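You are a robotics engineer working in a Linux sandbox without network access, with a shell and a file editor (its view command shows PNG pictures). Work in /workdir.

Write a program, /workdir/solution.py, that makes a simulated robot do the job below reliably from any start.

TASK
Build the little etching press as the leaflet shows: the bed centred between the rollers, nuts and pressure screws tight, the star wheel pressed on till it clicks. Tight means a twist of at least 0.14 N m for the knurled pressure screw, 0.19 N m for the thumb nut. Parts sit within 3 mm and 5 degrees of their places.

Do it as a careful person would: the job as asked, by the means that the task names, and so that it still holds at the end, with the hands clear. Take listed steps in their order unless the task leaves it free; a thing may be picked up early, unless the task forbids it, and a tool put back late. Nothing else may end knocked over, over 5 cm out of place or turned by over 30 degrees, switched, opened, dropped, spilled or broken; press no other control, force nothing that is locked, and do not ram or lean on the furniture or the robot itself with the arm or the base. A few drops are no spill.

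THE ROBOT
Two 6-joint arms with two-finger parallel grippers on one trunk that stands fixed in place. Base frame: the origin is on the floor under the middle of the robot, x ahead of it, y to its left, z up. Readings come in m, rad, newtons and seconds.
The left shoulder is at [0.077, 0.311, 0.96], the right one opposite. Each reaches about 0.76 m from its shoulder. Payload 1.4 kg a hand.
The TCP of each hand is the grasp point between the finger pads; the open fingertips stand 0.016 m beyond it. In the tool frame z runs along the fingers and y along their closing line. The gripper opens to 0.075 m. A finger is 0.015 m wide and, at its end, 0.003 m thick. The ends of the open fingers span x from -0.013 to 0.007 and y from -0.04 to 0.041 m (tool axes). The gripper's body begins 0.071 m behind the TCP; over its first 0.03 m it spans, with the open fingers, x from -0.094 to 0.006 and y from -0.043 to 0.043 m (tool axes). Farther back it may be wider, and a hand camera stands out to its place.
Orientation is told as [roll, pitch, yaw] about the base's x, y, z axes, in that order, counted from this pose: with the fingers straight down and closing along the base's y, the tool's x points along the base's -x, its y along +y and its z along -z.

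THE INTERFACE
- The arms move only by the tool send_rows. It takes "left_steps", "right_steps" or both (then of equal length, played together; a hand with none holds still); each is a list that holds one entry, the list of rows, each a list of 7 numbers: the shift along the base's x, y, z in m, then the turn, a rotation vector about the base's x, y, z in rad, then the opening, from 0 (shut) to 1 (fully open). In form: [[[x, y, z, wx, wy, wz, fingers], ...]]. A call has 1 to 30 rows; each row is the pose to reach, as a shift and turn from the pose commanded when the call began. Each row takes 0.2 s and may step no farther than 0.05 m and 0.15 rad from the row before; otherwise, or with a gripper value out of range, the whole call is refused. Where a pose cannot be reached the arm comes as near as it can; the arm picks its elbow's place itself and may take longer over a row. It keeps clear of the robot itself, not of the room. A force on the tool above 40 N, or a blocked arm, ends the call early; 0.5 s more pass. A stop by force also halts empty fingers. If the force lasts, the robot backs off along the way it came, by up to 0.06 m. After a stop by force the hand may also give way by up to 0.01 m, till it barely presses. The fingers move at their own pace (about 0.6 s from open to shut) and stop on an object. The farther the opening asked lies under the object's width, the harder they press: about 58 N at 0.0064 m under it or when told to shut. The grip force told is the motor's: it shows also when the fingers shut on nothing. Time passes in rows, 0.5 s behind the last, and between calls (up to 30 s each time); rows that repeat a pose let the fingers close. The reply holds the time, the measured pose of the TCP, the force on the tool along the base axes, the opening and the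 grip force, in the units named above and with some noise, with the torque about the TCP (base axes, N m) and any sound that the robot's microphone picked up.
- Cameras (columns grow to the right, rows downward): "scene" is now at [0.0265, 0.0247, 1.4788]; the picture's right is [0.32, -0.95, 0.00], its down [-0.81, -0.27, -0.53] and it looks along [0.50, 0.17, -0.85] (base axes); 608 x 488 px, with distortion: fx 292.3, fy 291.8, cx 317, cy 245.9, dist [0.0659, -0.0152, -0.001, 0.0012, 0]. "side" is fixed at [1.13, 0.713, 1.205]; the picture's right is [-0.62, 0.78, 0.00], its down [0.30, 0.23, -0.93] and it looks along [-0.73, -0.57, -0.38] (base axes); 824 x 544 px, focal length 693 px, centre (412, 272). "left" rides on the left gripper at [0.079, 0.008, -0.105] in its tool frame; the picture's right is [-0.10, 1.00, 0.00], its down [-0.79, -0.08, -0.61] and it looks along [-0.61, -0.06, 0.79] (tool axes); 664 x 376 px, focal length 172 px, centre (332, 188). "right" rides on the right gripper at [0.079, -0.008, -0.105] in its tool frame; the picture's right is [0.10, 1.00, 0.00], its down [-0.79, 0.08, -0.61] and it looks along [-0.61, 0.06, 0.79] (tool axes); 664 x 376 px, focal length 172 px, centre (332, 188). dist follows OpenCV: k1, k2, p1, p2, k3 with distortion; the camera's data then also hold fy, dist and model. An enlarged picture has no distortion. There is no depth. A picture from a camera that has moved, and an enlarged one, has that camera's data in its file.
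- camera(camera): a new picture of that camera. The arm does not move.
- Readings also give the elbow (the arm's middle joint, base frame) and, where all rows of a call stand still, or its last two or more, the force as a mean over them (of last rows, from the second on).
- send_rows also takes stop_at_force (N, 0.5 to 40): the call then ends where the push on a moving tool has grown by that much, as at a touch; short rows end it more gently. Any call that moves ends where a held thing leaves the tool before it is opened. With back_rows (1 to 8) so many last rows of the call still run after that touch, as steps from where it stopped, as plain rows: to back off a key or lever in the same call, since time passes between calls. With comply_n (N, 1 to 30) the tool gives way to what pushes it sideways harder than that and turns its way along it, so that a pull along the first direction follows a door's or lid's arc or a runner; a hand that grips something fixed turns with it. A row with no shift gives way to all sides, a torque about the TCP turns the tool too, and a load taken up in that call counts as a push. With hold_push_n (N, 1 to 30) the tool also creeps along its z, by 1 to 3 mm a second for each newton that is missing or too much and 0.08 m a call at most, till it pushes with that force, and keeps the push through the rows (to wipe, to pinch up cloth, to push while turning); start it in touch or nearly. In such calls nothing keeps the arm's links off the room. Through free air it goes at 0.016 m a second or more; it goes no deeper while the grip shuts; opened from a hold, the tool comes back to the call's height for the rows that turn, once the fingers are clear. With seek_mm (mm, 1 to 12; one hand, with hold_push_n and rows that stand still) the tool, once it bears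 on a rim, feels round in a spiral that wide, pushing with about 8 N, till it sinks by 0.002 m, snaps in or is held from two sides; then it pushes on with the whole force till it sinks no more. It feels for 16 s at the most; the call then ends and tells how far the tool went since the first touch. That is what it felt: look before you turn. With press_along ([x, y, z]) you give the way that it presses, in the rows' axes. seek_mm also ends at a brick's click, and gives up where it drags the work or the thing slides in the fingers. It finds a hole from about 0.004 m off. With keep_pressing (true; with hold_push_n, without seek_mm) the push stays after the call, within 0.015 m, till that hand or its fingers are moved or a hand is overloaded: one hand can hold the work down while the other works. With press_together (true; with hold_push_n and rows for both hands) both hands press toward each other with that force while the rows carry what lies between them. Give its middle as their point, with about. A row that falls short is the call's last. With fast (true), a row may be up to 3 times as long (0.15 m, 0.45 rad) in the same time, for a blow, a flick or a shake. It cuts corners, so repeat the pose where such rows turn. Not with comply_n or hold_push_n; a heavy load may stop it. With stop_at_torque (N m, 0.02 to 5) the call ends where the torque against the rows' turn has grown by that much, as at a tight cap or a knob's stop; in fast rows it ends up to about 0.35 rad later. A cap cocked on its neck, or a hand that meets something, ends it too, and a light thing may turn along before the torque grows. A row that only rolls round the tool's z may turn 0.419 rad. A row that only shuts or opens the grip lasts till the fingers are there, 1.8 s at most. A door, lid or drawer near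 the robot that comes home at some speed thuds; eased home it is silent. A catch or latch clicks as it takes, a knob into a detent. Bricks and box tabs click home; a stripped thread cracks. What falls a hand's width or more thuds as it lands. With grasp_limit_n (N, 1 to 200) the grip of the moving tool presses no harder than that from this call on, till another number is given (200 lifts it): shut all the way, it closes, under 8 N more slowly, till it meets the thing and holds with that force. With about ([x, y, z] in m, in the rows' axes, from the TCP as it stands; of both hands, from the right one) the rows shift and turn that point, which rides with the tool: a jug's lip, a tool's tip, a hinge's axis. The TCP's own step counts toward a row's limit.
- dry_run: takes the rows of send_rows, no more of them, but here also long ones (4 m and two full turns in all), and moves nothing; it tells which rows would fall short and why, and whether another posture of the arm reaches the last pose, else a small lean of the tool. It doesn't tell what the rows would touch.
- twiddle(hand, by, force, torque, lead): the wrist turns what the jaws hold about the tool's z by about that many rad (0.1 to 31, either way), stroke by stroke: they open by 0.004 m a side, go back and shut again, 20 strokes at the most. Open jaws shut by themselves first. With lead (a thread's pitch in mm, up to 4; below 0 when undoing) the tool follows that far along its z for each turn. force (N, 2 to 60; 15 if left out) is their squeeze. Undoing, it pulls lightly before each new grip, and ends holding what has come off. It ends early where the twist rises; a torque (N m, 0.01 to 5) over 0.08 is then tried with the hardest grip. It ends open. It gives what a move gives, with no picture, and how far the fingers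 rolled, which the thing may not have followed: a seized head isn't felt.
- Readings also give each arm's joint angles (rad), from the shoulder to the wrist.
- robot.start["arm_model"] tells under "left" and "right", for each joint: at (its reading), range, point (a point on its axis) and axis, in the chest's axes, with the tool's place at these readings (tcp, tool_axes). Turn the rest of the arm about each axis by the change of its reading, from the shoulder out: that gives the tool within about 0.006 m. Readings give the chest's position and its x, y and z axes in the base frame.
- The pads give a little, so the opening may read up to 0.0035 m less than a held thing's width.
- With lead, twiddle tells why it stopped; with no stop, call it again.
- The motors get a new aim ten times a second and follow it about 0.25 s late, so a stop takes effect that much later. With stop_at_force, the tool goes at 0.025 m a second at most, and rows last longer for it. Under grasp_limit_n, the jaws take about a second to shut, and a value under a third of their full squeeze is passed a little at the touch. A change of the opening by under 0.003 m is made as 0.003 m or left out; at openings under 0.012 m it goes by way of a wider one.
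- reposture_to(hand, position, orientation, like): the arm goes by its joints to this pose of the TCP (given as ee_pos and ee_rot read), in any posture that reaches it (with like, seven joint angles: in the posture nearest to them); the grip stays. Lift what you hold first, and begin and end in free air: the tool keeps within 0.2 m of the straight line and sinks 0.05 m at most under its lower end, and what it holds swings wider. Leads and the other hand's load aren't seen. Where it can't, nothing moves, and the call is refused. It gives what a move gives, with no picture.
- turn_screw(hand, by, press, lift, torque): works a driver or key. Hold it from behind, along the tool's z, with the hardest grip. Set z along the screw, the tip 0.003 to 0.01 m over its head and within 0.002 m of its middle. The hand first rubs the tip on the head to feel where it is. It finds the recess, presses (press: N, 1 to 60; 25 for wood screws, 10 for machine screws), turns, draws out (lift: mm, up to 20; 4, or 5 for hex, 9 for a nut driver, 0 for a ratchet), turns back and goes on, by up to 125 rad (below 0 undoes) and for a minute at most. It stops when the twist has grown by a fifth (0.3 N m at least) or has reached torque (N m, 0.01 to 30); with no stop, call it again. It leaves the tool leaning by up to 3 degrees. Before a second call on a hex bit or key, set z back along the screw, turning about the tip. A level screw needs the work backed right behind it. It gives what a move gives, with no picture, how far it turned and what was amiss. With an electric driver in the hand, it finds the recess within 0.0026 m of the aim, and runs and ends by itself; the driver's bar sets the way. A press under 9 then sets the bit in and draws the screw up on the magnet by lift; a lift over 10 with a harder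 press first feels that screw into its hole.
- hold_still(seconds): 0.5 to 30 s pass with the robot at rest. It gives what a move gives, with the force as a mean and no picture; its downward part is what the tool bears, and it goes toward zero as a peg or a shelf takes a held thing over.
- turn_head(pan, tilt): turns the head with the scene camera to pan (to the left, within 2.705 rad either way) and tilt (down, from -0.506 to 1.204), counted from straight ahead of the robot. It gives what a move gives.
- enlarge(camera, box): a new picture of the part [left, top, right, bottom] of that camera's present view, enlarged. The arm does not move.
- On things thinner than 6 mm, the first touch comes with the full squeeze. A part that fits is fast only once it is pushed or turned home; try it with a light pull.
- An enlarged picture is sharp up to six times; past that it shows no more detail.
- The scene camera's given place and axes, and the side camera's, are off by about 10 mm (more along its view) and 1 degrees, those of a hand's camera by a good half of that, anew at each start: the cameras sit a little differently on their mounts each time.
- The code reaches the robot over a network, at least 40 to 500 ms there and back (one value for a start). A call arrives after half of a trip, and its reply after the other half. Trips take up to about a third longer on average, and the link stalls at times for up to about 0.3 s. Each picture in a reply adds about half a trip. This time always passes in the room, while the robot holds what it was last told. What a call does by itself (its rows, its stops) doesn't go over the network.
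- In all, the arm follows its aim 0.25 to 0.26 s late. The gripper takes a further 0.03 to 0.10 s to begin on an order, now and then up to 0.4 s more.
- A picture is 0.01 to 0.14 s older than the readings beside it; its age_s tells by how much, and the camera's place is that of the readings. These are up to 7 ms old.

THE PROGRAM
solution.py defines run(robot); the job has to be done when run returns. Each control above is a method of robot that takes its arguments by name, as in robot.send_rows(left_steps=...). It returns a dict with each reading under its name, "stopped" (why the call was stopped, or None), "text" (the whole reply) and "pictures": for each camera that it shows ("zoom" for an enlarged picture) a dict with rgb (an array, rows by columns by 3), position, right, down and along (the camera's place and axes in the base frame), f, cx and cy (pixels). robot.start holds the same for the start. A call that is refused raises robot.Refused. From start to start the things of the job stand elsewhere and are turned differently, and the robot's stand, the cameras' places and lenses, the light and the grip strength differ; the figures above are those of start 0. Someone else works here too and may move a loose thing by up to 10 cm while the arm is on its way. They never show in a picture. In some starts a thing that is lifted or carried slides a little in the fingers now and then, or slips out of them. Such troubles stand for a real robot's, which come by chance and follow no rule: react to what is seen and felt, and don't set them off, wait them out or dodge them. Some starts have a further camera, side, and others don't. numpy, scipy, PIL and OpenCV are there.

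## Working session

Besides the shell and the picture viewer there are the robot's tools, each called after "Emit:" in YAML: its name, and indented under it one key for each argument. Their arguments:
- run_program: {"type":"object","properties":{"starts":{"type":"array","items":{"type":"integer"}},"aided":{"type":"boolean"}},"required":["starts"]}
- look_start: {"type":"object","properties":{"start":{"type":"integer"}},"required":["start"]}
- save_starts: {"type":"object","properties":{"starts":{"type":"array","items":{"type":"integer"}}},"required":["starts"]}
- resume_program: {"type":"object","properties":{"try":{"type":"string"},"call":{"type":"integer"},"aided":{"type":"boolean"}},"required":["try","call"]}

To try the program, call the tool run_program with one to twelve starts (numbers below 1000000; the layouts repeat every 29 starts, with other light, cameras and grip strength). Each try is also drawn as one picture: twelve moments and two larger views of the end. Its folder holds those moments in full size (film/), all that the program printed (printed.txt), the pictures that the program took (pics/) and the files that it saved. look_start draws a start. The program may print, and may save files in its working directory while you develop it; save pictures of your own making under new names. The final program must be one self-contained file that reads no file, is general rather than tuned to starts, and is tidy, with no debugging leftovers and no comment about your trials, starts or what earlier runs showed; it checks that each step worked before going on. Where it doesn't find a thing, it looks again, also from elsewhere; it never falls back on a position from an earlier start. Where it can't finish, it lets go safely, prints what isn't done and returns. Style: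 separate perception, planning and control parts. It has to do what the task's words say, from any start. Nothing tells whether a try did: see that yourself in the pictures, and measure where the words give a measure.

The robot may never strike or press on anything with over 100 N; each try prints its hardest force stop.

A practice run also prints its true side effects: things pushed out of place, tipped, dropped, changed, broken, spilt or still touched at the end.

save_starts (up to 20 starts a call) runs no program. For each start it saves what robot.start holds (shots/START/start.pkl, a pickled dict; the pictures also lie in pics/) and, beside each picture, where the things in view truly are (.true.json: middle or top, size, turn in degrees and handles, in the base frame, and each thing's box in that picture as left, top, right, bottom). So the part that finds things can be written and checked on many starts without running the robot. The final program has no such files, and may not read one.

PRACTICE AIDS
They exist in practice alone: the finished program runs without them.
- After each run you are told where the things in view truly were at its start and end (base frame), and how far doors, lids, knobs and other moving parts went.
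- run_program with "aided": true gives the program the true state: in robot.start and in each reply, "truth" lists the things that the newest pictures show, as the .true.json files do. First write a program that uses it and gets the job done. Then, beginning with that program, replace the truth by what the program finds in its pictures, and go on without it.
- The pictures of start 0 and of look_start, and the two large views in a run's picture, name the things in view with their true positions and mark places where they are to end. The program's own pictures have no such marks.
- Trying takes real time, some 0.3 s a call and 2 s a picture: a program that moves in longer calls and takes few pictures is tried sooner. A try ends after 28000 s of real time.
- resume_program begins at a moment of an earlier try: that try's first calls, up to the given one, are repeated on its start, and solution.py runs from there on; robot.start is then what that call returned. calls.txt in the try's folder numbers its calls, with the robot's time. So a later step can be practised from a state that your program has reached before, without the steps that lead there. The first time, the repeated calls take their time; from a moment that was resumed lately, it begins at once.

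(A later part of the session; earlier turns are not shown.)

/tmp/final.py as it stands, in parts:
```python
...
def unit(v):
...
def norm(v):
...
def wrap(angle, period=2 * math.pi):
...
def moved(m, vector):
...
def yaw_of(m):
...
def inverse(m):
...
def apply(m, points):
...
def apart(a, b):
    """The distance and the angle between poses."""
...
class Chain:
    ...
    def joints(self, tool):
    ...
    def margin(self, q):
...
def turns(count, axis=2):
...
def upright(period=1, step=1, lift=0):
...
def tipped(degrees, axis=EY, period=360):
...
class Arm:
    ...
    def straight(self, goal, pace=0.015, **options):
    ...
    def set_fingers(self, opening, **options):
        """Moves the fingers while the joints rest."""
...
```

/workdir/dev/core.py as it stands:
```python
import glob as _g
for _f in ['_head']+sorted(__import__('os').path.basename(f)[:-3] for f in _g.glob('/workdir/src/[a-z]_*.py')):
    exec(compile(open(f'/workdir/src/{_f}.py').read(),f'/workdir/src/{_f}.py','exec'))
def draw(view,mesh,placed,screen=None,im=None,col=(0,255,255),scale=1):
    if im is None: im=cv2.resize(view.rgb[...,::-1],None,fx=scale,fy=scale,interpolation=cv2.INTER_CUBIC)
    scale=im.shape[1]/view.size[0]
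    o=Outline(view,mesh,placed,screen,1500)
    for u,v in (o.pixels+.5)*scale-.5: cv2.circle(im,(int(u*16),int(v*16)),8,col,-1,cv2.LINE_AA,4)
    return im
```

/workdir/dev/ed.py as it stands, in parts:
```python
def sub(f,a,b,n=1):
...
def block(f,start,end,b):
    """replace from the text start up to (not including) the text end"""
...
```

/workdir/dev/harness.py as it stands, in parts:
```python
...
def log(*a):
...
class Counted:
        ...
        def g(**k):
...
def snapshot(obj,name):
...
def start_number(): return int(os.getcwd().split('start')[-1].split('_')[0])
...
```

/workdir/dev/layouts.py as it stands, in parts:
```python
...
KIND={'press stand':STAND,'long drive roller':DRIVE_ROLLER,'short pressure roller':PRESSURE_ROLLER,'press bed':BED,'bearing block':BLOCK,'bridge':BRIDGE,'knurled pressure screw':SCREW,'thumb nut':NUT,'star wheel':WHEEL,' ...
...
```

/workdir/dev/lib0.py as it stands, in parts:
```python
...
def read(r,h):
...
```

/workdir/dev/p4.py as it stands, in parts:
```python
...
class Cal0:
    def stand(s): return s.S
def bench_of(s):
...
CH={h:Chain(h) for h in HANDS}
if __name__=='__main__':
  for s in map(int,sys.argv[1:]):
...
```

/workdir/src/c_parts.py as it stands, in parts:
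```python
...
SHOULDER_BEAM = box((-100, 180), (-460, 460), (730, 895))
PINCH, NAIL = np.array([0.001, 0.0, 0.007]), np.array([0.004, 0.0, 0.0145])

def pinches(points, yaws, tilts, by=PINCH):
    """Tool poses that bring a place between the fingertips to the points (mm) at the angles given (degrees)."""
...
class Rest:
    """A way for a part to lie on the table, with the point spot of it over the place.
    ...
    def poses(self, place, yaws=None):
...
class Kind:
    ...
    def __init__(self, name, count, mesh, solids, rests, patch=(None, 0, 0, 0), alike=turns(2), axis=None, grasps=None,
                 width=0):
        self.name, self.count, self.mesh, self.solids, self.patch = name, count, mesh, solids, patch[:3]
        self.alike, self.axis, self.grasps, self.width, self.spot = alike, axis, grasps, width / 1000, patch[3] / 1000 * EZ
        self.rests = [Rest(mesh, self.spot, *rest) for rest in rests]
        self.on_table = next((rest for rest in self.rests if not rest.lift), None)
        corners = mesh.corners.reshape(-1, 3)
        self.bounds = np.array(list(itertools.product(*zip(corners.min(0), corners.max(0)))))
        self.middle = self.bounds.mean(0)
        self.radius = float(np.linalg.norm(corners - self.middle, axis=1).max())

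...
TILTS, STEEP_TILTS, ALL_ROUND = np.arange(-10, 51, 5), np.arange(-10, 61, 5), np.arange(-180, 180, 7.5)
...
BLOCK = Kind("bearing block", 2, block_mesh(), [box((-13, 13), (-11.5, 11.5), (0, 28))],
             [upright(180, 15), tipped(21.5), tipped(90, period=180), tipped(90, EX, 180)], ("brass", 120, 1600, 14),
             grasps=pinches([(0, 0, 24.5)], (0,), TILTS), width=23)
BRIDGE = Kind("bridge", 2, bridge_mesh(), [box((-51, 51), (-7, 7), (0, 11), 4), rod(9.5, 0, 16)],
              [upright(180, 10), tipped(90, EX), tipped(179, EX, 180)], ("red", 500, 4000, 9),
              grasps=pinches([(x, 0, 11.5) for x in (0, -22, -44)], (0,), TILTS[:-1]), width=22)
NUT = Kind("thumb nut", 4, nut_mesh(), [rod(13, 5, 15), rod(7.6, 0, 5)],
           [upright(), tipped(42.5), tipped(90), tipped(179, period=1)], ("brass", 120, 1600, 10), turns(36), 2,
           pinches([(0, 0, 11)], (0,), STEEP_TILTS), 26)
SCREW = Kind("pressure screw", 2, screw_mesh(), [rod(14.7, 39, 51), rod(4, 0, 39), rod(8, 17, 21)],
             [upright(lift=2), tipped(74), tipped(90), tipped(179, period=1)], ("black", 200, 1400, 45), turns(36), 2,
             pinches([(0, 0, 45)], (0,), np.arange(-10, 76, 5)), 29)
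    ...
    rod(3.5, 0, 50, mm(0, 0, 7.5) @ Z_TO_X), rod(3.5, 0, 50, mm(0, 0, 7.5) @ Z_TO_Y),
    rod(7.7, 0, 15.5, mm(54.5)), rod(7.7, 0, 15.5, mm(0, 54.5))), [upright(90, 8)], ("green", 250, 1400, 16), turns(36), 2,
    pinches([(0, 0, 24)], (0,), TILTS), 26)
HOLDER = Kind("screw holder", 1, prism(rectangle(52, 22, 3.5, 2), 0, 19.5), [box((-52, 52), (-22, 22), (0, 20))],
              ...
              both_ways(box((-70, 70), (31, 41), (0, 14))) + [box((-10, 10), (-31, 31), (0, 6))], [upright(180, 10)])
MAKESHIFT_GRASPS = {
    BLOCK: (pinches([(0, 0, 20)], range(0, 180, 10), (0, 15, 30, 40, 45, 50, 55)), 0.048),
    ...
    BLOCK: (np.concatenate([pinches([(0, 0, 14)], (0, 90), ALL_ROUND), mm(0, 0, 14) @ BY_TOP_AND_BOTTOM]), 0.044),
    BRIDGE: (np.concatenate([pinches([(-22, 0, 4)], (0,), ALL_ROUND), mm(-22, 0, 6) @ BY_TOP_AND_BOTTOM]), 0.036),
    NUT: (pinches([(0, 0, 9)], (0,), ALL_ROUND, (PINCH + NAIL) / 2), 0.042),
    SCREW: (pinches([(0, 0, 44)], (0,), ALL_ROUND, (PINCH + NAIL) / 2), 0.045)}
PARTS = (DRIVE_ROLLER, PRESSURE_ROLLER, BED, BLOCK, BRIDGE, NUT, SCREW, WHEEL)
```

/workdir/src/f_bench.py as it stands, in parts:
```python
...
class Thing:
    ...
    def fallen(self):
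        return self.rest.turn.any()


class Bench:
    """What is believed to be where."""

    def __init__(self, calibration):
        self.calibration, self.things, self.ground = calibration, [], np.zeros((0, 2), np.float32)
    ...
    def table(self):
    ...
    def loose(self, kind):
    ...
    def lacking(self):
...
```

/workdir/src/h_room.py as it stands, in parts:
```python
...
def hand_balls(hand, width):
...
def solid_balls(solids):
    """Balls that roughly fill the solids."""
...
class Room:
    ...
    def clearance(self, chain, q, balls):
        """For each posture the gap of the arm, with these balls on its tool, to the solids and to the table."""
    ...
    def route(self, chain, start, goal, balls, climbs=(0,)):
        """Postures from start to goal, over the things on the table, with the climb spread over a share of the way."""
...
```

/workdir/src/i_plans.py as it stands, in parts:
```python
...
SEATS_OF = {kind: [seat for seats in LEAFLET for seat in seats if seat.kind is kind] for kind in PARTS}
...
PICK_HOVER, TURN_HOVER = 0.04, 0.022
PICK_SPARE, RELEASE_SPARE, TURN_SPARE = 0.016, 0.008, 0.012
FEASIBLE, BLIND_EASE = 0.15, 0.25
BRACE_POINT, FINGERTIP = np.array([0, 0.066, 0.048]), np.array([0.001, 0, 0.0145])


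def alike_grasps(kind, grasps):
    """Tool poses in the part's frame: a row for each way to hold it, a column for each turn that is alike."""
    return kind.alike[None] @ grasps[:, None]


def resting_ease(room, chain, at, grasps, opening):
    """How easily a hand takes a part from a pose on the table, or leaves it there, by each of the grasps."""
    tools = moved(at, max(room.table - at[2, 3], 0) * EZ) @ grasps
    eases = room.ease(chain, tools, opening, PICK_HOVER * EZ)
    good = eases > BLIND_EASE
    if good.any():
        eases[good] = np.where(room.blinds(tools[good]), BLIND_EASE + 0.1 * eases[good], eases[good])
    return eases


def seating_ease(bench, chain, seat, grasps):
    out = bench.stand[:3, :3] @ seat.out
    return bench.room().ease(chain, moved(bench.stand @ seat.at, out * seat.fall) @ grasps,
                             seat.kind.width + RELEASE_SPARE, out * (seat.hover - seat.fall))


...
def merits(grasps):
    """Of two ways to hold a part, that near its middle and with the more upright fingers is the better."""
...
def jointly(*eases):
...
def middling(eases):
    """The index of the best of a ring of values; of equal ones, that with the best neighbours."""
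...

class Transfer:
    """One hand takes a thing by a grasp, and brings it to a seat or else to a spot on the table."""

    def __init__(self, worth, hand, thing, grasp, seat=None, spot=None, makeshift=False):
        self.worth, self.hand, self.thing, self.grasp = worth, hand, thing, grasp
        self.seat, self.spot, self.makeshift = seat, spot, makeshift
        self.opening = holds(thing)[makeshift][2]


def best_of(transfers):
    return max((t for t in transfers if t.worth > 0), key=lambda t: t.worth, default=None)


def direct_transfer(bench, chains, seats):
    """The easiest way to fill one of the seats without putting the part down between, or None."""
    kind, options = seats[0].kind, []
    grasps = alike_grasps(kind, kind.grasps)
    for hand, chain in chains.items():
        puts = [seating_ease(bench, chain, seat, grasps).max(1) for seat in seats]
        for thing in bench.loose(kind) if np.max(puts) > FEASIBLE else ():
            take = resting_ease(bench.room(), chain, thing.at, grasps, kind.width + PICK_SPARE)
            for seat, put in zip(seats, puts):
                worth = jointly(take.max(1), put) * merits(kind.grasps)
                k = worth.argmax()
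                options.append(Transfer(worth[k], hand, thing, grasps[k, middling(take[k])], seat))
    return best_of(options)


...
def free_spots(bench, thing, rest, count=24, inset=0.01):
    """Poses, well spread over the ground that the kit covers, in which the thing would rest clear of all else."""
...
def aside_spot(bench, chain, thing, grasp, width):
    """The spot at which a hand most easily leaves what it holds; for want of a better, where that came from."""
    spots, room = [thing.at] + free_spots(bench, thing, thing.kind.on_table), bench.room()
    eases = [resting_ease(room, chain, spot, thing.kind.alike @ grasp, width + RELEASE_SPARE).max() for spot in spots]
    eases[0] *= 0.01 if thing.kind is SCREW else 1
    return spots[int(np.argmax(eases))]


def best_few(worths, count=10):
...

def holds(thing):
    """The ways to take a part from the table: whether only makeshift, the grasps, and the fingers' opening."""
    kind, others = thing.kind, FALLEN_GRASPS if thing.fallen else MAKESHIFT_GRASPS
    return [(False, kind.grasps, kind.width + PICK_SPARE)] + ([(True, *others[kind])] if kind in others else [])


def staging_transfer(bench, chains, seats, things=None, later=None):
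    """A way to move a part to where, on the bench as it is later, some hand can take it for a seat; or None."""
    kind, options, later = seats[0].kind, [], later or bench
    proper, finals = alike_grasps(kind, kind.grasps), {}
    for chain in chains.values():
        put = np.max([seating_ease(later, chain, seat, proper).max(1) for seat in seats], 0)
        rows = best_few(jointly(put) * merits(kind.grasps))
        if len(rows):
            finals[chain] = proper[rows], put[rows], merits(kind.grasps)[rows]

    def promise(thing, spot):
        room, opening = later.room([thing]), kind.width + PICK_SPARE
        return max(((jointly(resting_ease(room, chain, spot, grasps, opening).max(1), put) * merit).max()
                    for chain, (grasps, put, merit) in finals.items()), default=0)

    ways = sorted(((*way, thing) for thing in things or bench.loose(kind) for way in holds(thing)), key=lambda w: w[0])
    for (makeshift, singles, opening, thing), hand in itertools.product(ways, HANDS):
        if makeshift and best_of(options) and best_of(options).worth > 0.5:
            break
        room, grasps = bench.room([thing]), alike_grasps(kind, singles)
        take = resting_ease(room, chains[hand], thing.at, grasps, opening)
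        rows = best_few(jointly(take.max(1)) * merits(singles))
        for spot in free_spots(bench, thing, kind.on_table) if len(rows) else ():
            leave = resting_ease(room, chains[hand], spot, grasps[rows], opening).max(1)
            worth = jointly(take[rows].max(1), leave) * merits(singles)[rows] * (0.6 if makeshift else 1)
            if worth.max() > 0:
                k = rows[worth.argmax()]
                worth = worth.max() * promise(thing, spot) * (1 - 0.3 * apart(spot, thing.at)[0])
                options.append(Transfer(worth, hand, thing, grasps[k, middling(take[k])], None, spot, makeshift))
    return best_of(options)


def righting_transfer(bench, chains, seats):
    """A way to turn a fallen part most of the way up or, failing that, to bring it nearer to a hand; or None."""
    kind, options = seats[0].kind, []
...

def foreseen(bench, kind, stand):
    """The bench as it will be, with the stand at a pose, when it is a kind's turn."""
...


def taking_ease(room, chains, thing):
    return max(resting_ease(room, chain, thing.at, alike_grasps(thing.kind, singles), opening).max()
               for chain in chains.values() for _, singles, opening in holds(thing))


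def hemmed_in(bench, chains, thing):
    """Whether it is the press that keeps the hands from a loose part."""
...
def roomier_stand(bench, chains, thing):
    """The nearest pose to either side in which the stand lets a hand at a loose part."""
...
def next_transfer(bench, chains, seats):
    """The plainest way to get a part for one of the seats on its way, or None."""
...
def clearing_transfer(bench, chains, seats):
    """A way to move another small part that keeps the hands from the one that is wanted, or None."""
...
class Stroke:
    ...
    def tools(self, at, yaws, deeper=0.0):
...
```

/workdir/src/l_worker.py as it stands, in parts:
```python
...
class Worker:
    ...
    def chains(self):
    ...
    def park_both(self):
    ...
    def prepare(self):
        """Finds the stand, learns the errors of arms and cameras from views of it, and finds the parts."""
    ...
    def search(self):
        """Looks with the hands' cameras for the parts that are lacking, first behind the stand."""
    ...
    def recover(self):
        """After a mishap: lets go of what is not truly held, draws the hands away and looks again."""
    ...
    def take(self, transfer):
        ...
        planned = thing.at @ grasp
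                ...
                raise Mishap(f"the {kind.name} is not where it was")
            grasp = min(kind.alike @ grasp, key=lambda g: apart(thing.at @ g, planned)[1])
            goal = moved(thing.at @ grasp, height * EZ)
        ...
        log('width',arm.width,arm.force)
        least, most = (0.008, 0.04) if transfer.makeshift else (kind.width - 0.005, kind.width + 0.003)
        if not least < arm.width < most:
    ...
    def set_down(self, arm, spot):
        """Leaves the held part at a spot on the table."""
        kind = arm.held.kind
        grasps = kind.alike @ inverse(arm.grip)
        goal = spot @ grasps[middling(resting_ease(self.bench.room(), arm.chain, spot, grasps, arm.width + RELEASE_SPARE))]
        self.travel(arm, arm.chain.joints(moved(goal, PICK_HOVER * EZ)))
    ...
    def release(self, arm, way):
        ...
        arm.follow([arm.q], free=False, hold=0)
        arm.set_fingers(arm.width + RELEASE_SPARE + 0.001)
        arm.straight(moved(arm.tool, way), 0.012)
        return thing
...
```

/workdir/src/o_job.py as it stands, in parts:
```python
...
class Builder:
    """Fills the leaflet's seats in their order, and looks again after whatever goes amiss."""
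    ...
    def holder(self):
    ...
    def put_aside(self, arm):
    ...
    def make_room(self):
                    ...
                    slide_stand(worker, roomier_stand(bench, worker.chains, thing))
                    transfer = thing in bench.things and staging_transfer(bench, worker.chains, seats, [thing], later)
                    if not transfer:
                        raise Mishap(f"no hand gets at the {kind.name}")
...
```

View /workdir/dev/v/a.png

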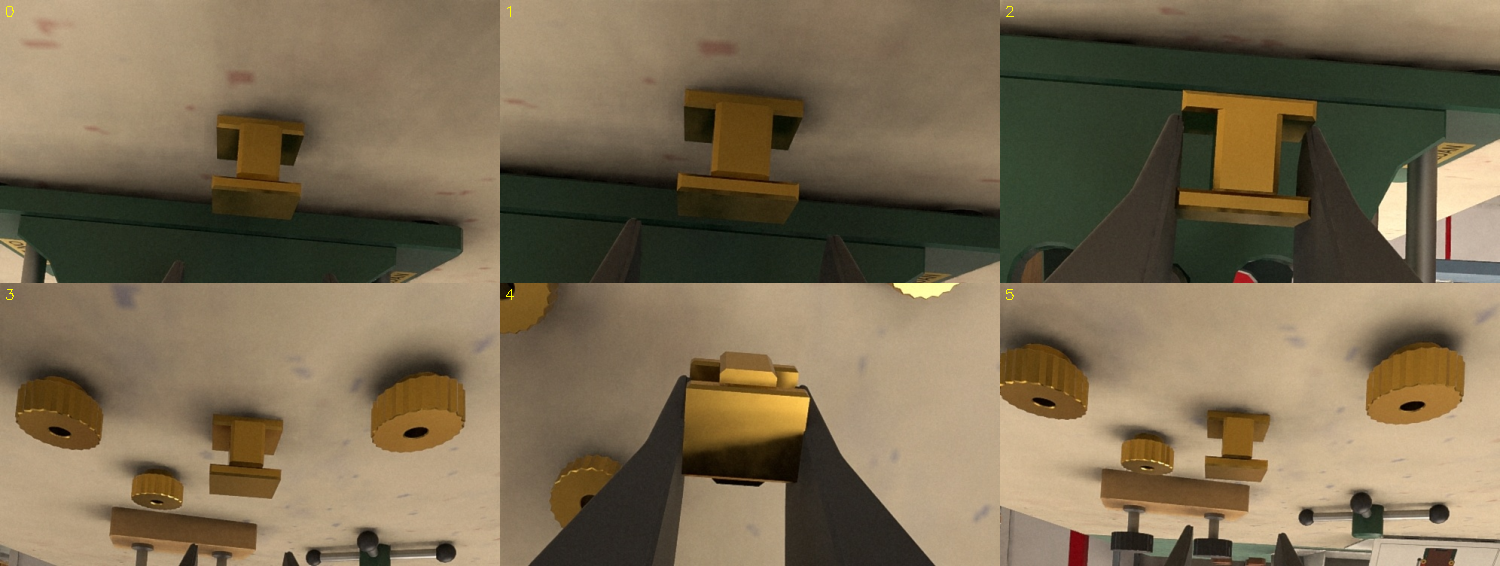

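```bash
cd /workdir/dev; cp -r ../src ../src_053; cat ed.py; cat > e1.py <<'E'
from ed import *
import re
p='/workdir/src/i_plans.py';s=open(p).read()
def rep(a,b,n=1):
    global s
    assert s.count(a)==n,(a,s.count(a));s=s.replace(a,b)
def between(a,b,new):
    global s
    i,j=s.index(a),s.index(b);s=s[:i]+new+s[j:]
rep('''    tools = moved(at, max(room.table - at[2, 3], 0) * EZ) @ grasps
''','''    tools = at @ grasps
''')
rep('''def seating_ease(bench, chain, seat, grasps):''','''def picking_ease(room, chain, thing, grasps, opening):
    """The same for a loose part, which may have been measured a little too low."""
    sunk = max(room.table + thing.rest.at[2, 3] - thing.rest.lift - thing.at[2, 3], 0)
    return resting_ease(room, chain, moved(thing.at, sunk * EZ), grasps, opening)


def seating_ease(bench, chain, seat, grasps):''')
between('class Transfer:','def best_of(','''class Transfer:
    """One hand takes a thing by a grasp, and brings it to a seat or else to a spot on the table.

    opening: that of the fingers, for a grasp that is only a makeshift."""

    def __init__(self, worth, hand, thing, grasp, seat=None, spot=None, opening=None):
        self.worth, self.hand, self.thing, self.grasp, self.seat, self.spot = worth, hand, thing, grasp, seat, spot
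        self.makeshift, self.opening = opening is not None, opening or thing.kind.width + PICK_SPARE


''')
rep('take = resting_ease(bench.room(), chain, thing.at, grasps, kind.width + PICK_SPARE)','take = picking_ease(bench.room(), chain, thing, grasps, kind.width + PICK_SPARE)')
between('def holds(thing):','def foreseen(','''def holds(thing):
    """The ways to take a part from the table, the proper one first: the grasps and, for a makeshift, the opening."""
    return [(thing.kind.grasps, None)] + (FALLEN_GRASPS if thing.fallen else MAKESHIFT_GRASPS).get(thing.kind, [])


def promise(room, sequels, spot, opening):
    """How well a part can be taken on from a spot. sequels: by chain, the grasps that lead on and their eases."""
    return max(((jointly(resting_ease(room, chain, spot, grasps, opening).max(1), eases) * merits(grasps[:, 0])).max()
                for chain, (grasps, eases) in sequels.items() if len(eases)), default=0)


def shifting_transfer(bench, chains, spots, prospect):
    """The best way to bring one of some parts to one of its spots, which a function rates; or None."""
    options = []
    ways = sorted(((*way, thing) for thing in spots for way in holds(thing)), key=lambda way: way[1] is not None)
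    for (singles, wide, thing), chain in itertools.product(ways, chains.values()):
        if wide and best_of(options) and best_of(options).worth > 0.5:
            break
        room, grasps, opening = bench.room([thing]), alike_grasps(thing.kind, singles), wide or thing.kind.width + PICK_SPARE
        take = picking_ease(room, chain, thing, grasps, opening)
        rows = best_few(jointly(take.max(1)) * merits(singles))
        for spot in spots[thing] if len(rows) else ():
            leave = resting_ease(room, chain, spot, grasps[rows], opening).max(1)
            worth = jointly(take[rows].max(1), leave) * merits(singles)[rows] * (0.6 if wide else 1)
            if worth.max() > 0:
                k = rows[worth.argmax()]
                worth = worth.max() * prospect(thing, spot) * (1 - 0.3 * apart(spot, thing.at)[0])
                options.append(Transfer(worth, chain.hand, thing, grasps[k, middling(take[k])], None, spot, wide))
    return best_of(options)


def staging_transfer(bench, chains, seats, things=None, later=None):
    """A way to move a part to where, on the bench as it is later, some hand can take it for a seat; or None."""
    kind, later, sequels = seats[0].kind, later or bench, {}
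    grasps = alike_grasps(kind, kind.grasps)
    for chain in chains.values():
        put = np.max([seating_ease(later, chain, seat, grasps).max(1) for seat in seats], 0)
        rows = best_few(jointly(put) * merits(kind.grasps))
        sequels[chain] = grasps[rows], put[rows]
    spots = {thing: free_spots(bench, thing, kind.on_table) for thing in things or bench.loose(kind)}
    return shifting_transfer(bench, chains, spots,
                             lambda thing, spot: promise(later.room([thing]), sequels, spot, kind.width + PICK_SPARE))


def turning_transfer(bench, chains, thing, angle, lift):
    """A way to turn a fallen part up by an angle and let it go a little above the table or, failing that, to lay it
    where a hand can do so; or None."""
    kind, room, (singles, opening) = thing.kind, bench.room([thing]), FALLEN_GRASPS[thing.kind][0]
    way = kind.on_table.turn - thing.rest.turn
    landing = Rest(kind.mesh, kind.spot, thing.rest.turn / DEG + unit(way) * min(angle, norm(way) / DEG), range(360), lift)
    grasps, spots = alike_grasps(kind, singles), free_spots(bench, thing, landing, 12, 0.04)
    grasps = grasps[np.all([(grasps[..., :3, 2] @ rest.axes[2]).min(1) < 0 for rest in (thing.rest, landing)], 0)]
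    options, sequels = [], {}
    for chain in chains.values() if spots and len(grasps) else ():
        leaves = np.array([resting_ease(room, chain, spot, grasps, opening).max(1) for spot in spots])
        take, leave = picking_ease(room, chain, thing, grasps, opening), leaves.max(0)
        worth = jointly(take.max(1), leave)
        k = worth.argmax()
        spot = spots[int(np.argmax(leaves[:, k] - 0.5 * apart(np.array(spots), thing.at)[0]))]
        options.append(Transfer(worth[k], chain.hand, thing, grasps[k, middling(take[k])], None, spot, opening))
        sequels[chain] = grasps[leave > FEASIBLE], leave[leave > FEASIBLE]
    log('righting', angle, lift, 'now' if best_of(options) else 'later')
    return best_of(options) or shifting_transfer(bench, chains, {thing: free_spots(bench, thing, thing.rest, 12, 0.04)},
                                                 lambda _, spot: promise(room, sequels, spot, opening))


def righting_transfer(bench, chains, seats, things=None):
    """The next move toward standing a fallen part up again, or None."""
    kind = seats[0].kind
    fallen = [thing for thing in things or bench.loose(kind) if thing.fallen]
    return next(filter(None, (turning_transfer(bench, chains, thing, *turn)
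                              for turn in RIGHTING_TURNS.get(kind, ()) for thing in fallen)), None)


''')
rep('''    return max(resting_ease(room, chain, thing.at, alike_grasps(thing.kind, singles), opening).max()
               for chain in chains.values() for _, singles, opening in holds(thing))''','''    kind = thing.kind
    return max(picking_ease(room, chain, thing, alike_grasps(kind, singles), opening or kind.width + PICK_SPARE).max()
               for chain in chains.values() for singles, opening in holds(thing))''')
rep('''FEASIBLE, BLIND_EASE = 0.15, 0.25
''','''FEASIBLE, BLIND_EASE = 0.15, 0.25
RIGHTING_TURNS = {BLOCK: [(75, 0)], NUT: [(75, 0), (64, 0)], SCREW: [(112, 0), (78, 0), (64, 0)],
                  BRIDGE: [(78, 0), (64, 0), (50, 0), (64, 12), (50, 12)]}
''')
open(p,'w').write(s)
p='/workdir/src/c_parts.py';s=open(p).read()
between('MAKESHIFT_GRASPS = {','PARTS = (','''FAR_TILTS = (0, 15, 30, 40, 45, 50, 54)
MAKESHIFT_GRASPS = {
    BLOCK: [(pinches([(0, 0, 20)], range(0, 180, 10), FAR_TILTS), 0.048)],
    BRIDGE: [(pinches([(0, 0, 12)], range(48, 133, 6), FAR_TILTS, NAIL), 0.028),
             (np.concatenate([pinches([(-48, 0, 3)], range(-24, 25, 8), FAR_TILTS[2:], NAIL),
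                              pinches([(-38, 0, 3)], (-32, 32), FAR_TILTS[2:], NAIL)]), 0.044)]}
BY_TOP_AND_BOTTOM = UPRIGHT @ pinches([(0, 0, 0)], (0, 180), ALL_ROUND)
FALLEN_GRASPS = {
    BLOCK: [(np.concatenate([pinches([(0, 0, 14)], (0, 90), ALL_ROUND), mm(0, 0, 14) @ BY_TOP_AND_BOTTOM]), 0.044)],
    BRIDGE: [(np.concatenate([pinches([(-22, 0, 4)], (0,), ALL_ROUND), mm(-22, 0, 6) @ BY_TOP_AND_BOTTOM]), 0.036)],
    NUT: [(pinches([(0, 0, 9)], (0,), ALL_ROUND, (PINCH + NAIL) / 2), 0.042)],
    SCREW: [(pinches([(0, 0, 44)], (0,), ALL_ROUND, (PINCH + NAIL) / 2), 0.045)]}
''')
open(p,'w').write(s)
E
python e1.py
cat > p5.py <<'E'
"""planner coverage for fallen parts: p5.py KIND REST N"""
from p4 import *
import core
core.log=lambda *a:None
def land(kind,spot):
    """ideal physics"""
    z=spot[2,:3];a=math.acos(np.clip(z[2],-1,1))/DEG
    if kind is BLOCK:
        if abs(z[1])>abs(z[0]): r=0 if a<24 else 3
        else: r=0 if a<17 else 1 if a<46 else 2
    elif kind is NUT: r=0 if a<33 else 1 if a<68 else 2 if a<112 else 3
    elif kind is BRIDGE: r=0 if a<55 else 1 if a<116 else 2
    elif kind is SCREW: r=1 if a<80 else 2 if a<105 else 3
    rest=kind.rests[r];p=apply(spot,kind.spot);yaw=yaw_of(spot[:3,:3]@rest.axes.T) if len(rest.yaws)>1 else 0
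    return rest.poses((p[0],p[1],.74),[yaw])[0],rest
def trial(kind,r,seed):
    rng=np.random.default_rng(seed);b0=bench_of(int(rng.integers(29)));b=foreseen(b0,kind,b0.stand)
    seats=SEATS_OF[kind];L=b.loose(kind);k=rng.integers(len(L));t=L[k]
    seat=seats[rng.integers(len(seats))]
    for o in L:
        if o is not t: b.things.remove(o)
    src=t.at[:3,3].copy();balls=solid_balls(kind.solids);rest=kind.rests[r]
    while True:
        p=src+(b.stand[:3,3]-src)*rng.uniform(0,.7)+rng.normal(0,.05,3);p[2]=.74
        at=rest.poses(p,[rng.uniform(0,6.28)*(len(rest.yaws)>1)])[0]
        if b.room([t]).gap(apply(at,balls[:,:3]),balls[:,3])>.002 and p[0]>.22: break
    t.at,t.rest=at,rest;line=f'{seed} ({p[0]:.2f},{p[1]:.2f}) y{yaw_of(at[:3,:3]@rest.axes.T)/DEG:.0f}';t0=time.time()
    for n in range(7):
        tr=next_transfer(b,CH,[seat]) or clearing_transfer(b,CH,[seat])
        if tr is None:
            if hemmed_in(b,CH,t) and 'slide' not in line:
                b.stand=roomier_stand(b,CH,t);line+=' slide';continue
            break
        line+=f' {tr.hand[0]}{"*"*tr.makeshift}{tr.worth:.1f}'
        if tr.seat: return True,line+f' ok {time.time()-t0:.0f}s',n
        if tr.thing is t: t.at,t.rest=land(kind,tr.spot);line+=f'>{kind.rests.index(t.rest)}'
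        else: tr.thing.at=tr.spot;line+='(other)'
    return False,line+f' FAIL {time.time()-t0:.0f}s',n
if __name__=='__main__':
    kind=globals()[sys.argv[1]]
    for r in map(int,sys.argv[2].split(',')):
        t0=time.time();res=[trial(kind,r,s) for s in range(int(sys.argv[3]))]
        print(kind.name,r,sum(x[0] for x in res),'/',len(res),'moves %.1f'%np.mean([x[2] for x in res if x[0]]),'%.0fs each'%((time.time()-t0)/len(res)))
        for ok,l,_ in res:
            if not ok or len(sys.argv)>4: print('   ',l)
        sys.stdout.flush()
E
export OMP_NUM_THREADS=1; (timeout 560 python p5.py BLOCK 1,2,3 16 > /tmp/b.txt 2>&1 &) ; timeout 560 python p5.py NUT 1,2,3 12; cat /tmp/b.txt
```

```text
def sub(f,a,b,n=1):
    p=f'/workdir/src/{f}.py' if not f.endswith('.py') else f
    s=open(p).read();assert s.count(a)>=1,('MISSING',f,a);assert n==0 or s.count(a)==n,(f,a,s.count(a));open(p,'w').write(s.replace(a,b))
def block(f,start,end,b):
    """replace from the text start up to (not including) the text end"""
    p=f'/workdir/src/{f}.py' if not f.endswith('.py') else f
    s=open(p).read();assert s.count(start)==1,(f,start,s.count(start));i=s.index(start);j=len(s) if end is None else s.index(end,i+1)
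    open(p,'w').write(s[:i]+b+s[j:])
thumb nut 1 12 / 12 moves 0.2 1s each
thumb nut 2 12 / 12 moves 1.0 43s each
bearing block 1 16 / 16 moves 0.6 3s each
bearing block 2 16 / 16 moves 1.5 7s each
bearing block 3 16 / 16 moves 1.4 11s each
```

```bash
cd /workdir/dev; cat > e2.py <<'E'
from ed import *
block('h_room','''        flat, balls = tools.reshape(-1, 4, 4), hand_balls(chain.hand, width)''','''    def route(''','''        flat, balls = tools.reshape(-1, 4, 4), hand_balls(chain.hand, width)
        result = 1.0 * ((flat[:, 2, :3] @ balls[:, :3].T - balls[:, 3]).min(1) + flat[:, 2, 3] > self.table - 0.001)
        for share in np.roll(np.linspace(0, 1, int(norm(way) / 0.008) + 2), 1):
            left = np.flatnonzero(result > 0)
            q = chain.joints(moved(flat[left], way * share))
            reach = np.clip(np.minimum(chain.margin(q) / 0.25, (q[:, 2] - JOINT_LOW[2]) / STEADY_ELBOW), 0, 1) ** 0.5
            if reach.any():
                beside, under = self.clearance(chain, q[reach > 0], balls)
                reach[reach > 0] = np.minimum(reach[reach > 0], np.clip(beside / ample, 0, 1) * (under > -0.001))
            result[left] = np.minimum(result[left], reach)
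        return result.reshape(tools.shape[:-2])

''')
E
python e2.py; export OMP_NUM_THREADS=1; timeout 500 python -m cProfile -s tottime p5.py NUT 3 2 v | head -24
```

```text
thumb nut 3 2 / 2 moves 1.0 7s each
    0 (0.43,-0.21) y0 r*1.2>2 r0.9 ok 7s
    1 (0.42,-0.19) y0 r*1.2>2 r0.8 ok 7s
         3070692 function calls (3055150 primitive calls) in 14.253 seconds

   Ordered by: internal time

   ncalls  tottime  percall  cumtime  percall filename:lineno(function)
   306589    4.861    0.000    4.861    0.000 {method 'reduce' of 'numpy.ufunc' objects}
    48148    4.446    0.000    8.421    0.000 h_room.py:47(gaps)
     3108    2.421    0.001   12.167    0.004 h_room.py:61(gap)
     4892    0.231    0.000    0.423    0.000 a_geometry.py:157(joint_angles)
      704    0.203    0.000   13.410    0.019 h_room.py:87(ease)
     8254    0.142    0.000    0.152    0.000 a_geometry.py:81(apply)
    29709    0.132    0.000    0.148    0.000 a_geometry.py:30(axis_turn)
    53040    0.126    0.000    0.126    0.000 {method 'nonzero' of 'numpy.ndarray' objects}
    27378    0.102    0.000    0.233    0.000 a_geometry.py:54(pose)
   234248    0.078    0.000    0.338    0.000 {method 'any' of 'numpy.ndarray' objects}
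     2434    0.066    0.000    0.333    0.000 a_geometry.py:143(link_poses)
    53040    0.058    0.000    0.303    0.000 numeric.py:680(flatnonzero)
     2434    0.051    0.000   12.414    0.005 h_room.py:79(clearance)
   234248    0.048    0.000    0.261    0.000 _methods.py:57(_any)
    64/62    0.043    0.001    0.046    0.001 {built-in method _imp.create_dynamic}
     2434    0.038    0.000    0.371    0.000 a_geometry.py:194(links)
```

```bash
cd /workdir/dev; cat > e3.py <<'E'
from ed import *
block('h_room','''        low, high = points.min(0) - 0.07''','''            least[near] =''','''        columns = np.ascontiguousarray(points.T)
        for solid in self.solids:
            frame, half, grown = solid
            extent = np.abs(frame[:3, :3]) @ (half + [grown, grown, 0]) + self.FAR
            near = np.flatnonzero((np.abs(columns - frame[:3, 3:]) - radii < extent[:, None]).all(0))
''')
E
python e3.py; export OMP_NUM_THREADS=1; timeout 500 python p5.py NUT 3 2 v; (timeout 550 python p5.py BRIDGE 0,1,2 24 > /tmp/b.txt 2>&1 &) ; timeout 400 python p5.py NUT 2,3 12; timeout 150 python p5.py SCREW 1,3 6; sleep 5; cat /tmp/b.txt
```

```text
thumb nut 3 2 / 2 moves 1.0 3s each
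    0 (0.43,-0.21) y0 r*1.2>2 r0.9 ok 3s
    1 (0.42,-0.19) y0 r*1.2>2 r0.8 ok 3s
thumb nut 2 12 / 12 moves 1.0 7s each
thumb nut 3 12 / 12 moves 1.6 7s each
pressure screw 1 6 / 6 moves 0.5 2s each
pressure screw 3 6 / 6 moves 1.5 9s each
bridge 0 23 / 24 moves 0.3 1s each
    17 (0.76,0.07) y-156 FAIL 0s
```

```bash
cd /workdir/dev; export OMP_NUM_THREADS=1; timeout 400 python p4.py $(seq 0 28) | sed 's/ \?[a-z ]*[lr] [01]\.[0-9]* ([^)]*) [0-9]*s |\?//g'; cat /tmp/b.txt
```

```text
0 bridge l* 0.67 (0.54,0.34) 3s
1 roller l 1.27 (0.48,0.48) 5s
2 bridge l* 0.59 (0.58,0.32) 3s
3 
4 bridge l* 0.51 (0.34,0.16) 3s
5  block r* 0.25 (0.52,-0.12) 3s | bridge l* 0.25 (0.62,0.30) 2s | mb nut r 1.13 (0.44,-0.04) 1s
6 
7  block r 0.74 (0.36,-0.08) 1s
8 roller l 1.28 (0.48,0.44) 5s
9 bridge l* 0.26 (0.64,0.40) 3s
10 bridge l* 0.64 (0.56,0.20) 3s
11  block l* 0.51 (0.32,0.02) 4s | bridge l* 0.64 (0.56,0.28) 7s | bridge l* 0.44 (0.60,0.44) 3s
12 
13 bridge l* 0.45 (0.58,0.34) 3s |  screw r 0.80 (0.36,-0.16) 4s
14 bridge l* 0.60 (0.60,0.24) 9s | bridge l* 0.44 (0.38,0.14) 5s
15  block l* 0.42 (0.48,0.26) 3s
16 bridge l* 0.53 (0.60,0.24) 3s
17 bridge l* 0.33 (0.44,0.14) 5s | bridge l* 0.30 (0.64,0.24) 2s
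18 bridge l* 0.51 (0.64,0.34) 3s
19 bridge l* 0.61 (0.56,0.30) 3s
20  block r* 0.41 (0.30,-0.06) 2s | bridge l* 0.63 (0.46,0.44) 3s
21 FAIL bridge
22 FAIL bearing block
23  block r* 0.35 (0.46,0.00) 2s | bridge l* 0.53 (0.60,0.52) 3s
24 
25 bridge l* 0.43 (0.64,0.22) 3s | mb nut r 1.10 (0.38,-0.24) 2s
26  block r 0.65 (0.40,-0.24) 2s
27 
28 bridge l* 0.65 (0.54,0.34) 3s
bridge 0 23 / 24 moves 0.3 1s each
    17 (0.76,0.07) y-156 FAIL 0s
bridge 1 19 / 24 moves 1.4 11s each
    10 (0.66,0.24) y102 FAIL 13s
    12 (0.75,0.47) y-119 FAIL 14s
    14 (0.72,0.07) y82 FAIL 13s
    17 (0.76,0.07) y-156 FAIL 14s
    19 (0.68,0.39) y-79 FAIL 15s
```

```bash
cd /workdir/dev; grep -n "^UPRIGHT\|^Z_TO\|^HALF_TURN\|FULL_OPENING =" ../src/*.py; cat > e4.py <<'E'
from ed import *
block('i_plans','RIGHTING_TURNS = {','BRACE_POINT,','''RIGHTING_TURN, ODD_RIGHTING_TURNS = 76, {BRIDGE.rests[1]: 52, WHEEL.rests[1]: 115}
''')
sub('i_plans','''def turning_transfer(bench, chains, thing, angle, lift):
    """A way to turn a fallen part up by an angle and let it go a little above the table or, failing that, to lay it
    where a hand can do so; or None."""''','''def turning_transfer(bench, chains, thing, lift):
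    """A way to turn a fallen part till it tips the right way and let it go lift (mm) above the table or, failing that,
    to lay it where a hand can do so; or None."""''')
sub('i_plans','''    way = kind.on_table.turn - thing.rest.turn
    landing = Rest(kind.mesh, kind.spot, thing.rest.turn / DEG + unit(way) * min(angle, norm(way) / DEG), range(360), lift)
    grasps, spots = alike_grasps(kind, singles), free''','''    angle = max(norm(thing.rest.turn) / DEG - ODD_RIGHTING_TURNS.get(thing.rest, RIGHTING_TURN), 0)
    landing = Rest(kind.mesh, kind.spot, angle * unit(thing.rest.turn), range(360), lift)
    grasps, spots = alike_grasps(thing, singles), free''')
block('i_plans','''    kind = seats[0].kind
    fallen = [''','def foreseen','''    fallen = [thing for thing in things or bench.loose(seats[0].kind) if thing.fallen]
    plans = (turning_transfer(bench, chains, thing, lift) for lift in (0, 12, 24) for thing in fallen)
    return next(filter(None, plans), None)


''')
sub('i_plans','''def alike_grasps(kind, grasps):
    """Tool poses in the part's frame: a row for each way to hold it, a column for each turn that is alike."""
    return kind.alike[None]''','''def alike_grasps(part, grasps):
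    """Tool poses in the part's frame: a row for each way to hold it, a column for each turn that is alike."""
    return part.alike[None]''')
sub('i_plans','alike_grasps(thing.kind, singles), wide','alike_grasps(thing, singles), wide')
sub('i_plans','''    kind = thing.kind
    return max(picking_ease(room, chain, thing, alike_grasps(kind, singles), opening or kind.width + PICK_SPARE).max()
               for chain in chains.values() for singles, opening in holds(thing))''','''    return max(picking_ease(room, chain, thing, alike_grasps(thing, singles), wide or thing.kind.opening).max()
               for chain in chains.values() for singles, wide in holds(thing))''')
sub('i_plans','kind.width + PICK_SPARE','kind.opening',0)
sub('i_plans','PICK_SPARE, RELEASE_SPARE, TURN_SPARE = 0.016, 0.008','RELEASE_SPARE, TURN_SPARE = 0.008')
sub('i_plans','thing.kind.alike @ grasp, width','thing.alike @ grasp, width')
sub('f_bench','''        return self.rest.turn.any()
''','''        return self.rest.turn.any()

    @property
    def alike(self):
        """The turns that make no difference to a grasp. A fallen wheel is taken by a spoke."""
        return turns(4) if self.kind is WHEEL and self.fallen else self.kind.alike
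''')
sub('l_worker','grasp = min(kind.alike @ grasp,','grasp = min(thing.alike @ grasp,')
sub('l_worker','(0.008, 0.04) if transfer.makeshift','(0.004, 0.04) if transfer.makeshift')
sub('c_parts','''        self.alike, self.axis, self.grasps, self.width, self.spot = alike, axis, grasps, width / 1000, patch[3] / 1000 * EZ
''','''        self.alike, self.axis, self.grasps, self.spot = alike, axis, grasps, patch[3] / 1000 * EZ
        self.width, self.opening = width / 1000, width / 1000 + 0.016
''')
sub('c_parts','''    rod(7.7, 0, 15.5, mm(54.5)), rod(7.7, 0, 15.5, mm(0, 54.5))), [upright(90, 8)], ("green", 250, 1400, 16), turns(36), 2,
    pinches([(0, 0, 24)], (0,), TILTS), 26)''','''    rod(7.7, 0, 15.5, mm(54.5)), rod(7.7, 0, 15.5, mm(0, 54.5))), [upright(90, 8), tipped(179, period=90)],
    ("green", 250, 1400, 16), turns(36), 2, pinches([(0, 0, 24)], (0,), TILTS), 26)''')
sub('c_parts','''mm(-22, 0, 6) @ BY_TOP_AND_BOTTOM]), 0.036)],
''','''mm(-22, 0, 6) @ BY_TOP_AND_BOTTOM]), 0.036),
             (np.concatenate([inverse(rest.at) @ pinches([(0, 0, 1000 * rest.height + 6)], ASKEW, FAR_TILTS)
                              for rest in BRIDGE.rests[1:]]), FULL_OPENING)],
''')
sub('c_parts','''(PINCH + NAIL) / 2), 0.045)]}''','''(PINCH + NAIL) / 2), 0.045)],
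    WHEEL: [(pinches([(-30, 0, 7.5)], (0, 180), ALL_ROUND), 0.03)]}''')
sub('c_parts','FAR_TILTS = (0, 15, 30, 40, 45, 50, 54)','FAR_TILTS, ASKEW = (0, 15, 30, 40, 45, 50, 54), (-50, -36, -20, 20, 36, 50, 130, 144, 160, 200, 216, 230)')
E
python e4.py; grep -n "PICK_SPARE" ../src/*.py; sed -i 's/    elif kind is SCREW: r=/    elif kind is WHEEL: r=0 if a<80 else 1\n    elif kind is SCREW: r=/' p5.py;  export OMP_NUM_THREADS=1; (timeout 550 python p5.py BRIDGE 1 24 > /tmp/b.txt 2>&1 &) ; timeout 200 python p5.py WHEEL 1 8 v; timeout 350 python p5.py BRIDGE 2 8 v; cat /tmp/b.txt
```

```text
../src/b_mesh.py:103:Z_TO_Y = pose(rot_x(-math.pi / 2))
../src/b_mesh.py:104:Z_TO_X = pose(rot_y(math.pi / 2))
../src/b_mesh.py:105:UPRIGHT = pose(rot_x(math.pi / 2))
../src/b_mesh.py:106:HALF_TURN = pose(rot_z(math.pi))
../src/k_arm.py:4:FULL_OPENING = 0.075
Traceback (most recent call last):
  File "/workdir/dev/p5.py", line 2, in <module>
    from p4 import *
  File "/workdir/dev/p4.py", line 1, in <module>
    from layouts import *;import time,sys
    ^^^^^^^^^^^^^^^^^^^^^
  File "/workdir/dev/layouts.py", line 1, in <module>
    from core import *; import json,glob
    ^^^^^^^^^^^^^^^^^^
  File "/workdir/dev/core.py", line 3, in <module>
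    exec(compile(open(f'/workdir/src/{_f}.py').read(),f'/workdir/src/{_f}.py','exec'))
    ~~~~^^^^^^^^^^^^^^^^^^^^^^^^^^^^^^^^^^^^^^^^^^^^^^^^^^^^^^^^^^^^^^^^^^^^^^^^^^^^^^
  File "/workdir/src/c_parts.py", line 223, in <module>
    for rest in BRIDGE.rests[1:]]), FULL_OPENING)],
                                    ^^^^^^^^^^^^
NameError: name 'FULL_OPENING' is not definedTraceback (most recent call last):
  File "/workdir/dev/p5.py", line 2, in <module>
    from p4 import *
  File "/workdir/dev/p4.py", line 1, in <module>
    from layouts import *;import time,sys
    ^^^^^^^^^^^^^^^^^^^^^
  File "/workdir/dev/layouts.py", line 1, in <module>
    from core import *; import json,glob
    ^^^^^^^^^^^^^^^^^^
  File "/workdir/dev/core.py", line 3, in <module>
    exec(compile(open(f'/workdir/src/{_f}.py').read(),f'/workdir/src/{_f}.py','exec'))
    ~~~~^^^^^^^^^^^^^^^^^^^^^^^^^^^^^^^^^^^^^^^^^^^^^^^^^^^^^^^^^^^^^^^^^^^^^^^^^^^^^^
  File "/workdir/src/c_parts.py", line 223, in <module>
    for rest in BRIDGE.rests[1:]]), FULL_OPENING)],
                                    ^^^^^^^^^^^^
NameError: name 'FULL_OPENING' is not defined
Traceback (most recent call last):
  File "/workdir/dev/p5.py", line 2, in <module>
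    from p4 import *
  File "/workdir/dev/p4.py", line 1, in <module>
    from layouts import *;import time,sys
    ^^^^^^^^^^^^^^^^^^^^^
  File "/workdir/dev/layouts.py", line 1, in <module>
    from core import *; import json,glob
    ^^^^^^^^^^^^^^^^^^
  File "/workdir/dev/core.py", line 3, in <module>
    exec(compile(open(f'/workdir/src/{_f}.py').read(),f'/workdir/src/{_f}.py','exec'))
    ~~~~^^^^^^^^^^^^^^^^^^^^^^^^^^^^^^^^^^^^^^^^^^^^^^^^^^^^^^^^^^^^^^^^^^^^^^^^^^^^^^
  File "/workdir/src/c_parts.py", line 223, in <module>
    for rest in BRIDGE.rests[1:]]), FULL_OPENING)],
                                    ^^^^^^^^^^^^
NameError: name 'FULL_OPENING' is not defined
```

```bash
cd /workdir/dev; python - <<'E'
from ed import *
sub('k_arm','FULL_OPENING = 0.075\n','')
sub('c_parts','PINCH, NAIL = ','FULL_OPENING = 0.075\nPINCH, NAIL = ')
E
head -8 ../src/k_arm.py; export OMP_NUM_THREADS=1; (timeout 550 python p5.py BRIDGE 1 24 > /tmp/b.txt 2>&1 &) ; timeout 200 python p5.py WHEEL 1 8 v 2>&1 | tail; timeout 350 python p5.py BRIDGE 2 8 v 2>&1 | tail; cat /tmp/b.txt | tail
```

```text
# ======================================================================================
# Control: one soft arm with friction in its joints
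# ======================================================================================
STIFFNESS = np.array([80.0, 80.0, 80.0, 10.0, 10.0, 10.0])
FRICTION_LAG = np.array([0.006, 0.004, 0.006, 0.007, 0.01, 0.008])
LAG_BY_LEVER, SAG_BY_LEVER = np.array([0, 0.047, 0.022, 0.055, 0.08, 0]), np.array([0, 0.014, 0.013, 0.06, 0.1, 0])
HAND_CENTRE = np.array([-0.044, 0, -0.1])
DRAG = np.array([0, 0, 0, 0.13, 0.13, 0.13])
star wheel 1 8 / 8 moves 1.0 3s each
    0 (0.62,-0.12) y-32 r*1.2>0 r1.0 ok 3s
    1 (0.61,0.02) y152 r*1.1>0 r1.2 ok 3s
    2 (0.56,-0.24) y-98 r*1.2>0 r1.1 ok 3s
    3 (0.64,-0.08) y156 r*1.1>0 r1.2 ok 2s
    4 (0.60,-0.12) y-35 r*1.2>0 r1.2 ok 3s
    5 (0.48,-0.08) y-160 r*1.2>0 r1.2 ok 3s
    6 (0.41,-0.11) y119 l*1.2>0 r1.0 ok 3s
    7 (0.48,0.08) y-46 l*1.2>0 r1.2 ok 2s
bridge 2 8 / 8 moves 2.5 17s each
    0 (0.67,0.17) y-142 l*0.1>2 l*1.2>1 l*1.2>0 l1.1 ok 21s
    1 (0.63,0.35) y-62 l*0.1>2 l*1.2>1 l*0.2>1 l*1.2>0 l0.9 ok 30s
    2 (0.40,0.27) y68 l*1.2>1 l*1.2>0 l1.2 ok 15s
    3 (0.54,0.32) y172 l*1.2>1 l*1.1>0 l0.5 ok 12s
    4 (0.65,-0.06) y-129 r*0.6>1 r*1.2>0 r0.9 ok 13s
    5 (0.60,0.44) y147 l*1.1>1 l*1.2>0 l1.1 ok 14s
    6 (0.54,0.33) y-115 l*1.2>1 l*1.2>0 l0.7 ok 14s
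    7 (0.62,0.38) y-2 l*1.2>1 l*0.2>1 l*1.2>0 l1.1 ok 20s
```

```bash
cd /workdir/dev; cat /tmp/b.txt; python - <<'E'
from ed import *
block('l_worker','''        kind = arm.held.kind
        grasps = kind.alike @ inverse(arm.grip)''','''        goal = spot @ grasps''','''        kind, grasps = arm.held.kind, arm.held.alike @ inverse(arm.grip)
''')
sub('l_worker','''        arm.set_fingers(arm.width + RELEASE_SPARE + 0.001)
        arm.straight(moved(arm.tool, way), 0.012)''','''        arm.set_fingers(max(arm.width, thing.kind.width * (thing.kind is WHEEL)) + RELEASE_SPARE + 0.001)
        arm.straight(moved(arm.tool, way), 0.012)''')
sub('o_job','''                    transfer = thing in bench.things and staging_transfer(bench, worker.chains, seats, [thing], later)
''','''                    transfer = thing in bench.things and (staging_transfer(bench, worker.chains, seats, [thing], later)
                                                          or righting_transfer(bench, worker.chains, seats, [thing]))
''')
E
cp exp.py exp_drop.py; cat > exp.py <<'E'
"""righting test: lays parts over on purpose and has the planner stand them up again"""
from harness import *
import harness
def main(old):
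    robot=ROBOT[0];n=start_number();rng=np.random.default_rng(n)
    B=Builder(robot);w=B.worker;b=B.bench
    if not b.things: w.prepare();w.search()
    log(snapshot(B,'room'))
    def do(tr):
        try: w.set_down(w.take(tr),tr.spot)
        except B.troubles as m:
            log('MISHAP',m);w.recover()
            if B.holder(): B.put_aside(B.holder())
            if b.lacking(): w.search()
    def pick(kind): return min(b.loose(kind),key=lambda t:(not t.fallen,min(norm((t.at[:3,3]-c.shoulder)[:2]) for c in w.chains.values())),default=None)
    def topple(kind,turn):
        t=pick(kind);_h=core.holds;core.holds=lambda th:FALLEN_GRASPS[kind][:1];_f=core.best_few;core.best_few=lambda v,c=10:np.flatnonzero(v>0)
        for lift in (0,12,24,40):
            spots=free_spots(b,t,Rest(kind.mesh,kind.spot,turn,range(360),lift),8,.05)
            tr=shifting_transfer(b,w.chains,{t:spots},lambda *a:rng.uniform(.8,1))
            if tr: break
        core.holds=_h;core.best_few=_f
        log('TOPPLE',kind.name,np.array(turn),lift,bool(tr))
        if tr: do(tr)
        t=pick(kind);log('NOW',kind.name,t and kind.rests.index(t.rest))
    def restore(kind,askew=False):
        w.park_both();t=pick(kind)
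        if t and t.fallen: b.things.remove(t);w.recover();w.search()
        for k in range(6):
            t=pick(kind);log('STATE',kind.name,t and kind.rests.index(t.rest),t and t.at[:3,3]*1000)
            if not t or not t.fallen: break
            if askew and k==0:
                _h=core.holds;g,o=FALLEN_GRASPS[kind][1];keep=np.tile(np.repeat([abs(wrap(a*DEG,math.pi))>.8 for a in ASKEW],7),2)&np.tile(np.array(FAR_TILTS)>35,24)
                core.holds=lambda th:[(g[keep],o)]
                tr=shifting_transfer(b,w.chains,{t:free_spots(b,t,t.rest,8,.04)},lambda *a:1);core.holds=_h;log('ASKEW',bool(tr))
                if tr: do(tr);continue
            tr=staging_transfer(b,w.chains,SEATS_OF[kind],[t]) or righting_transfer(b,w.chains,SEATS_OF[kind],[t])
            if not tr: log('NOPLAN');break
            do(tr)
    topple(WHEEL,115*EY);restore(WHEEL)
    topple(BRIDGE,76*EX)
    if n%2: topple(BRIDGE,150*EX)
    restore(BRIDGE,True)
    topple(BLOCK,76*(EX if n%3 else EY));restore(BLOCK)
    topple(NUT,80*EY);topple(NUT,150*EY);restore(NUT)
    w.park_both()
E
echo "released exp" > flags.txt
```

```text
(no output)
```

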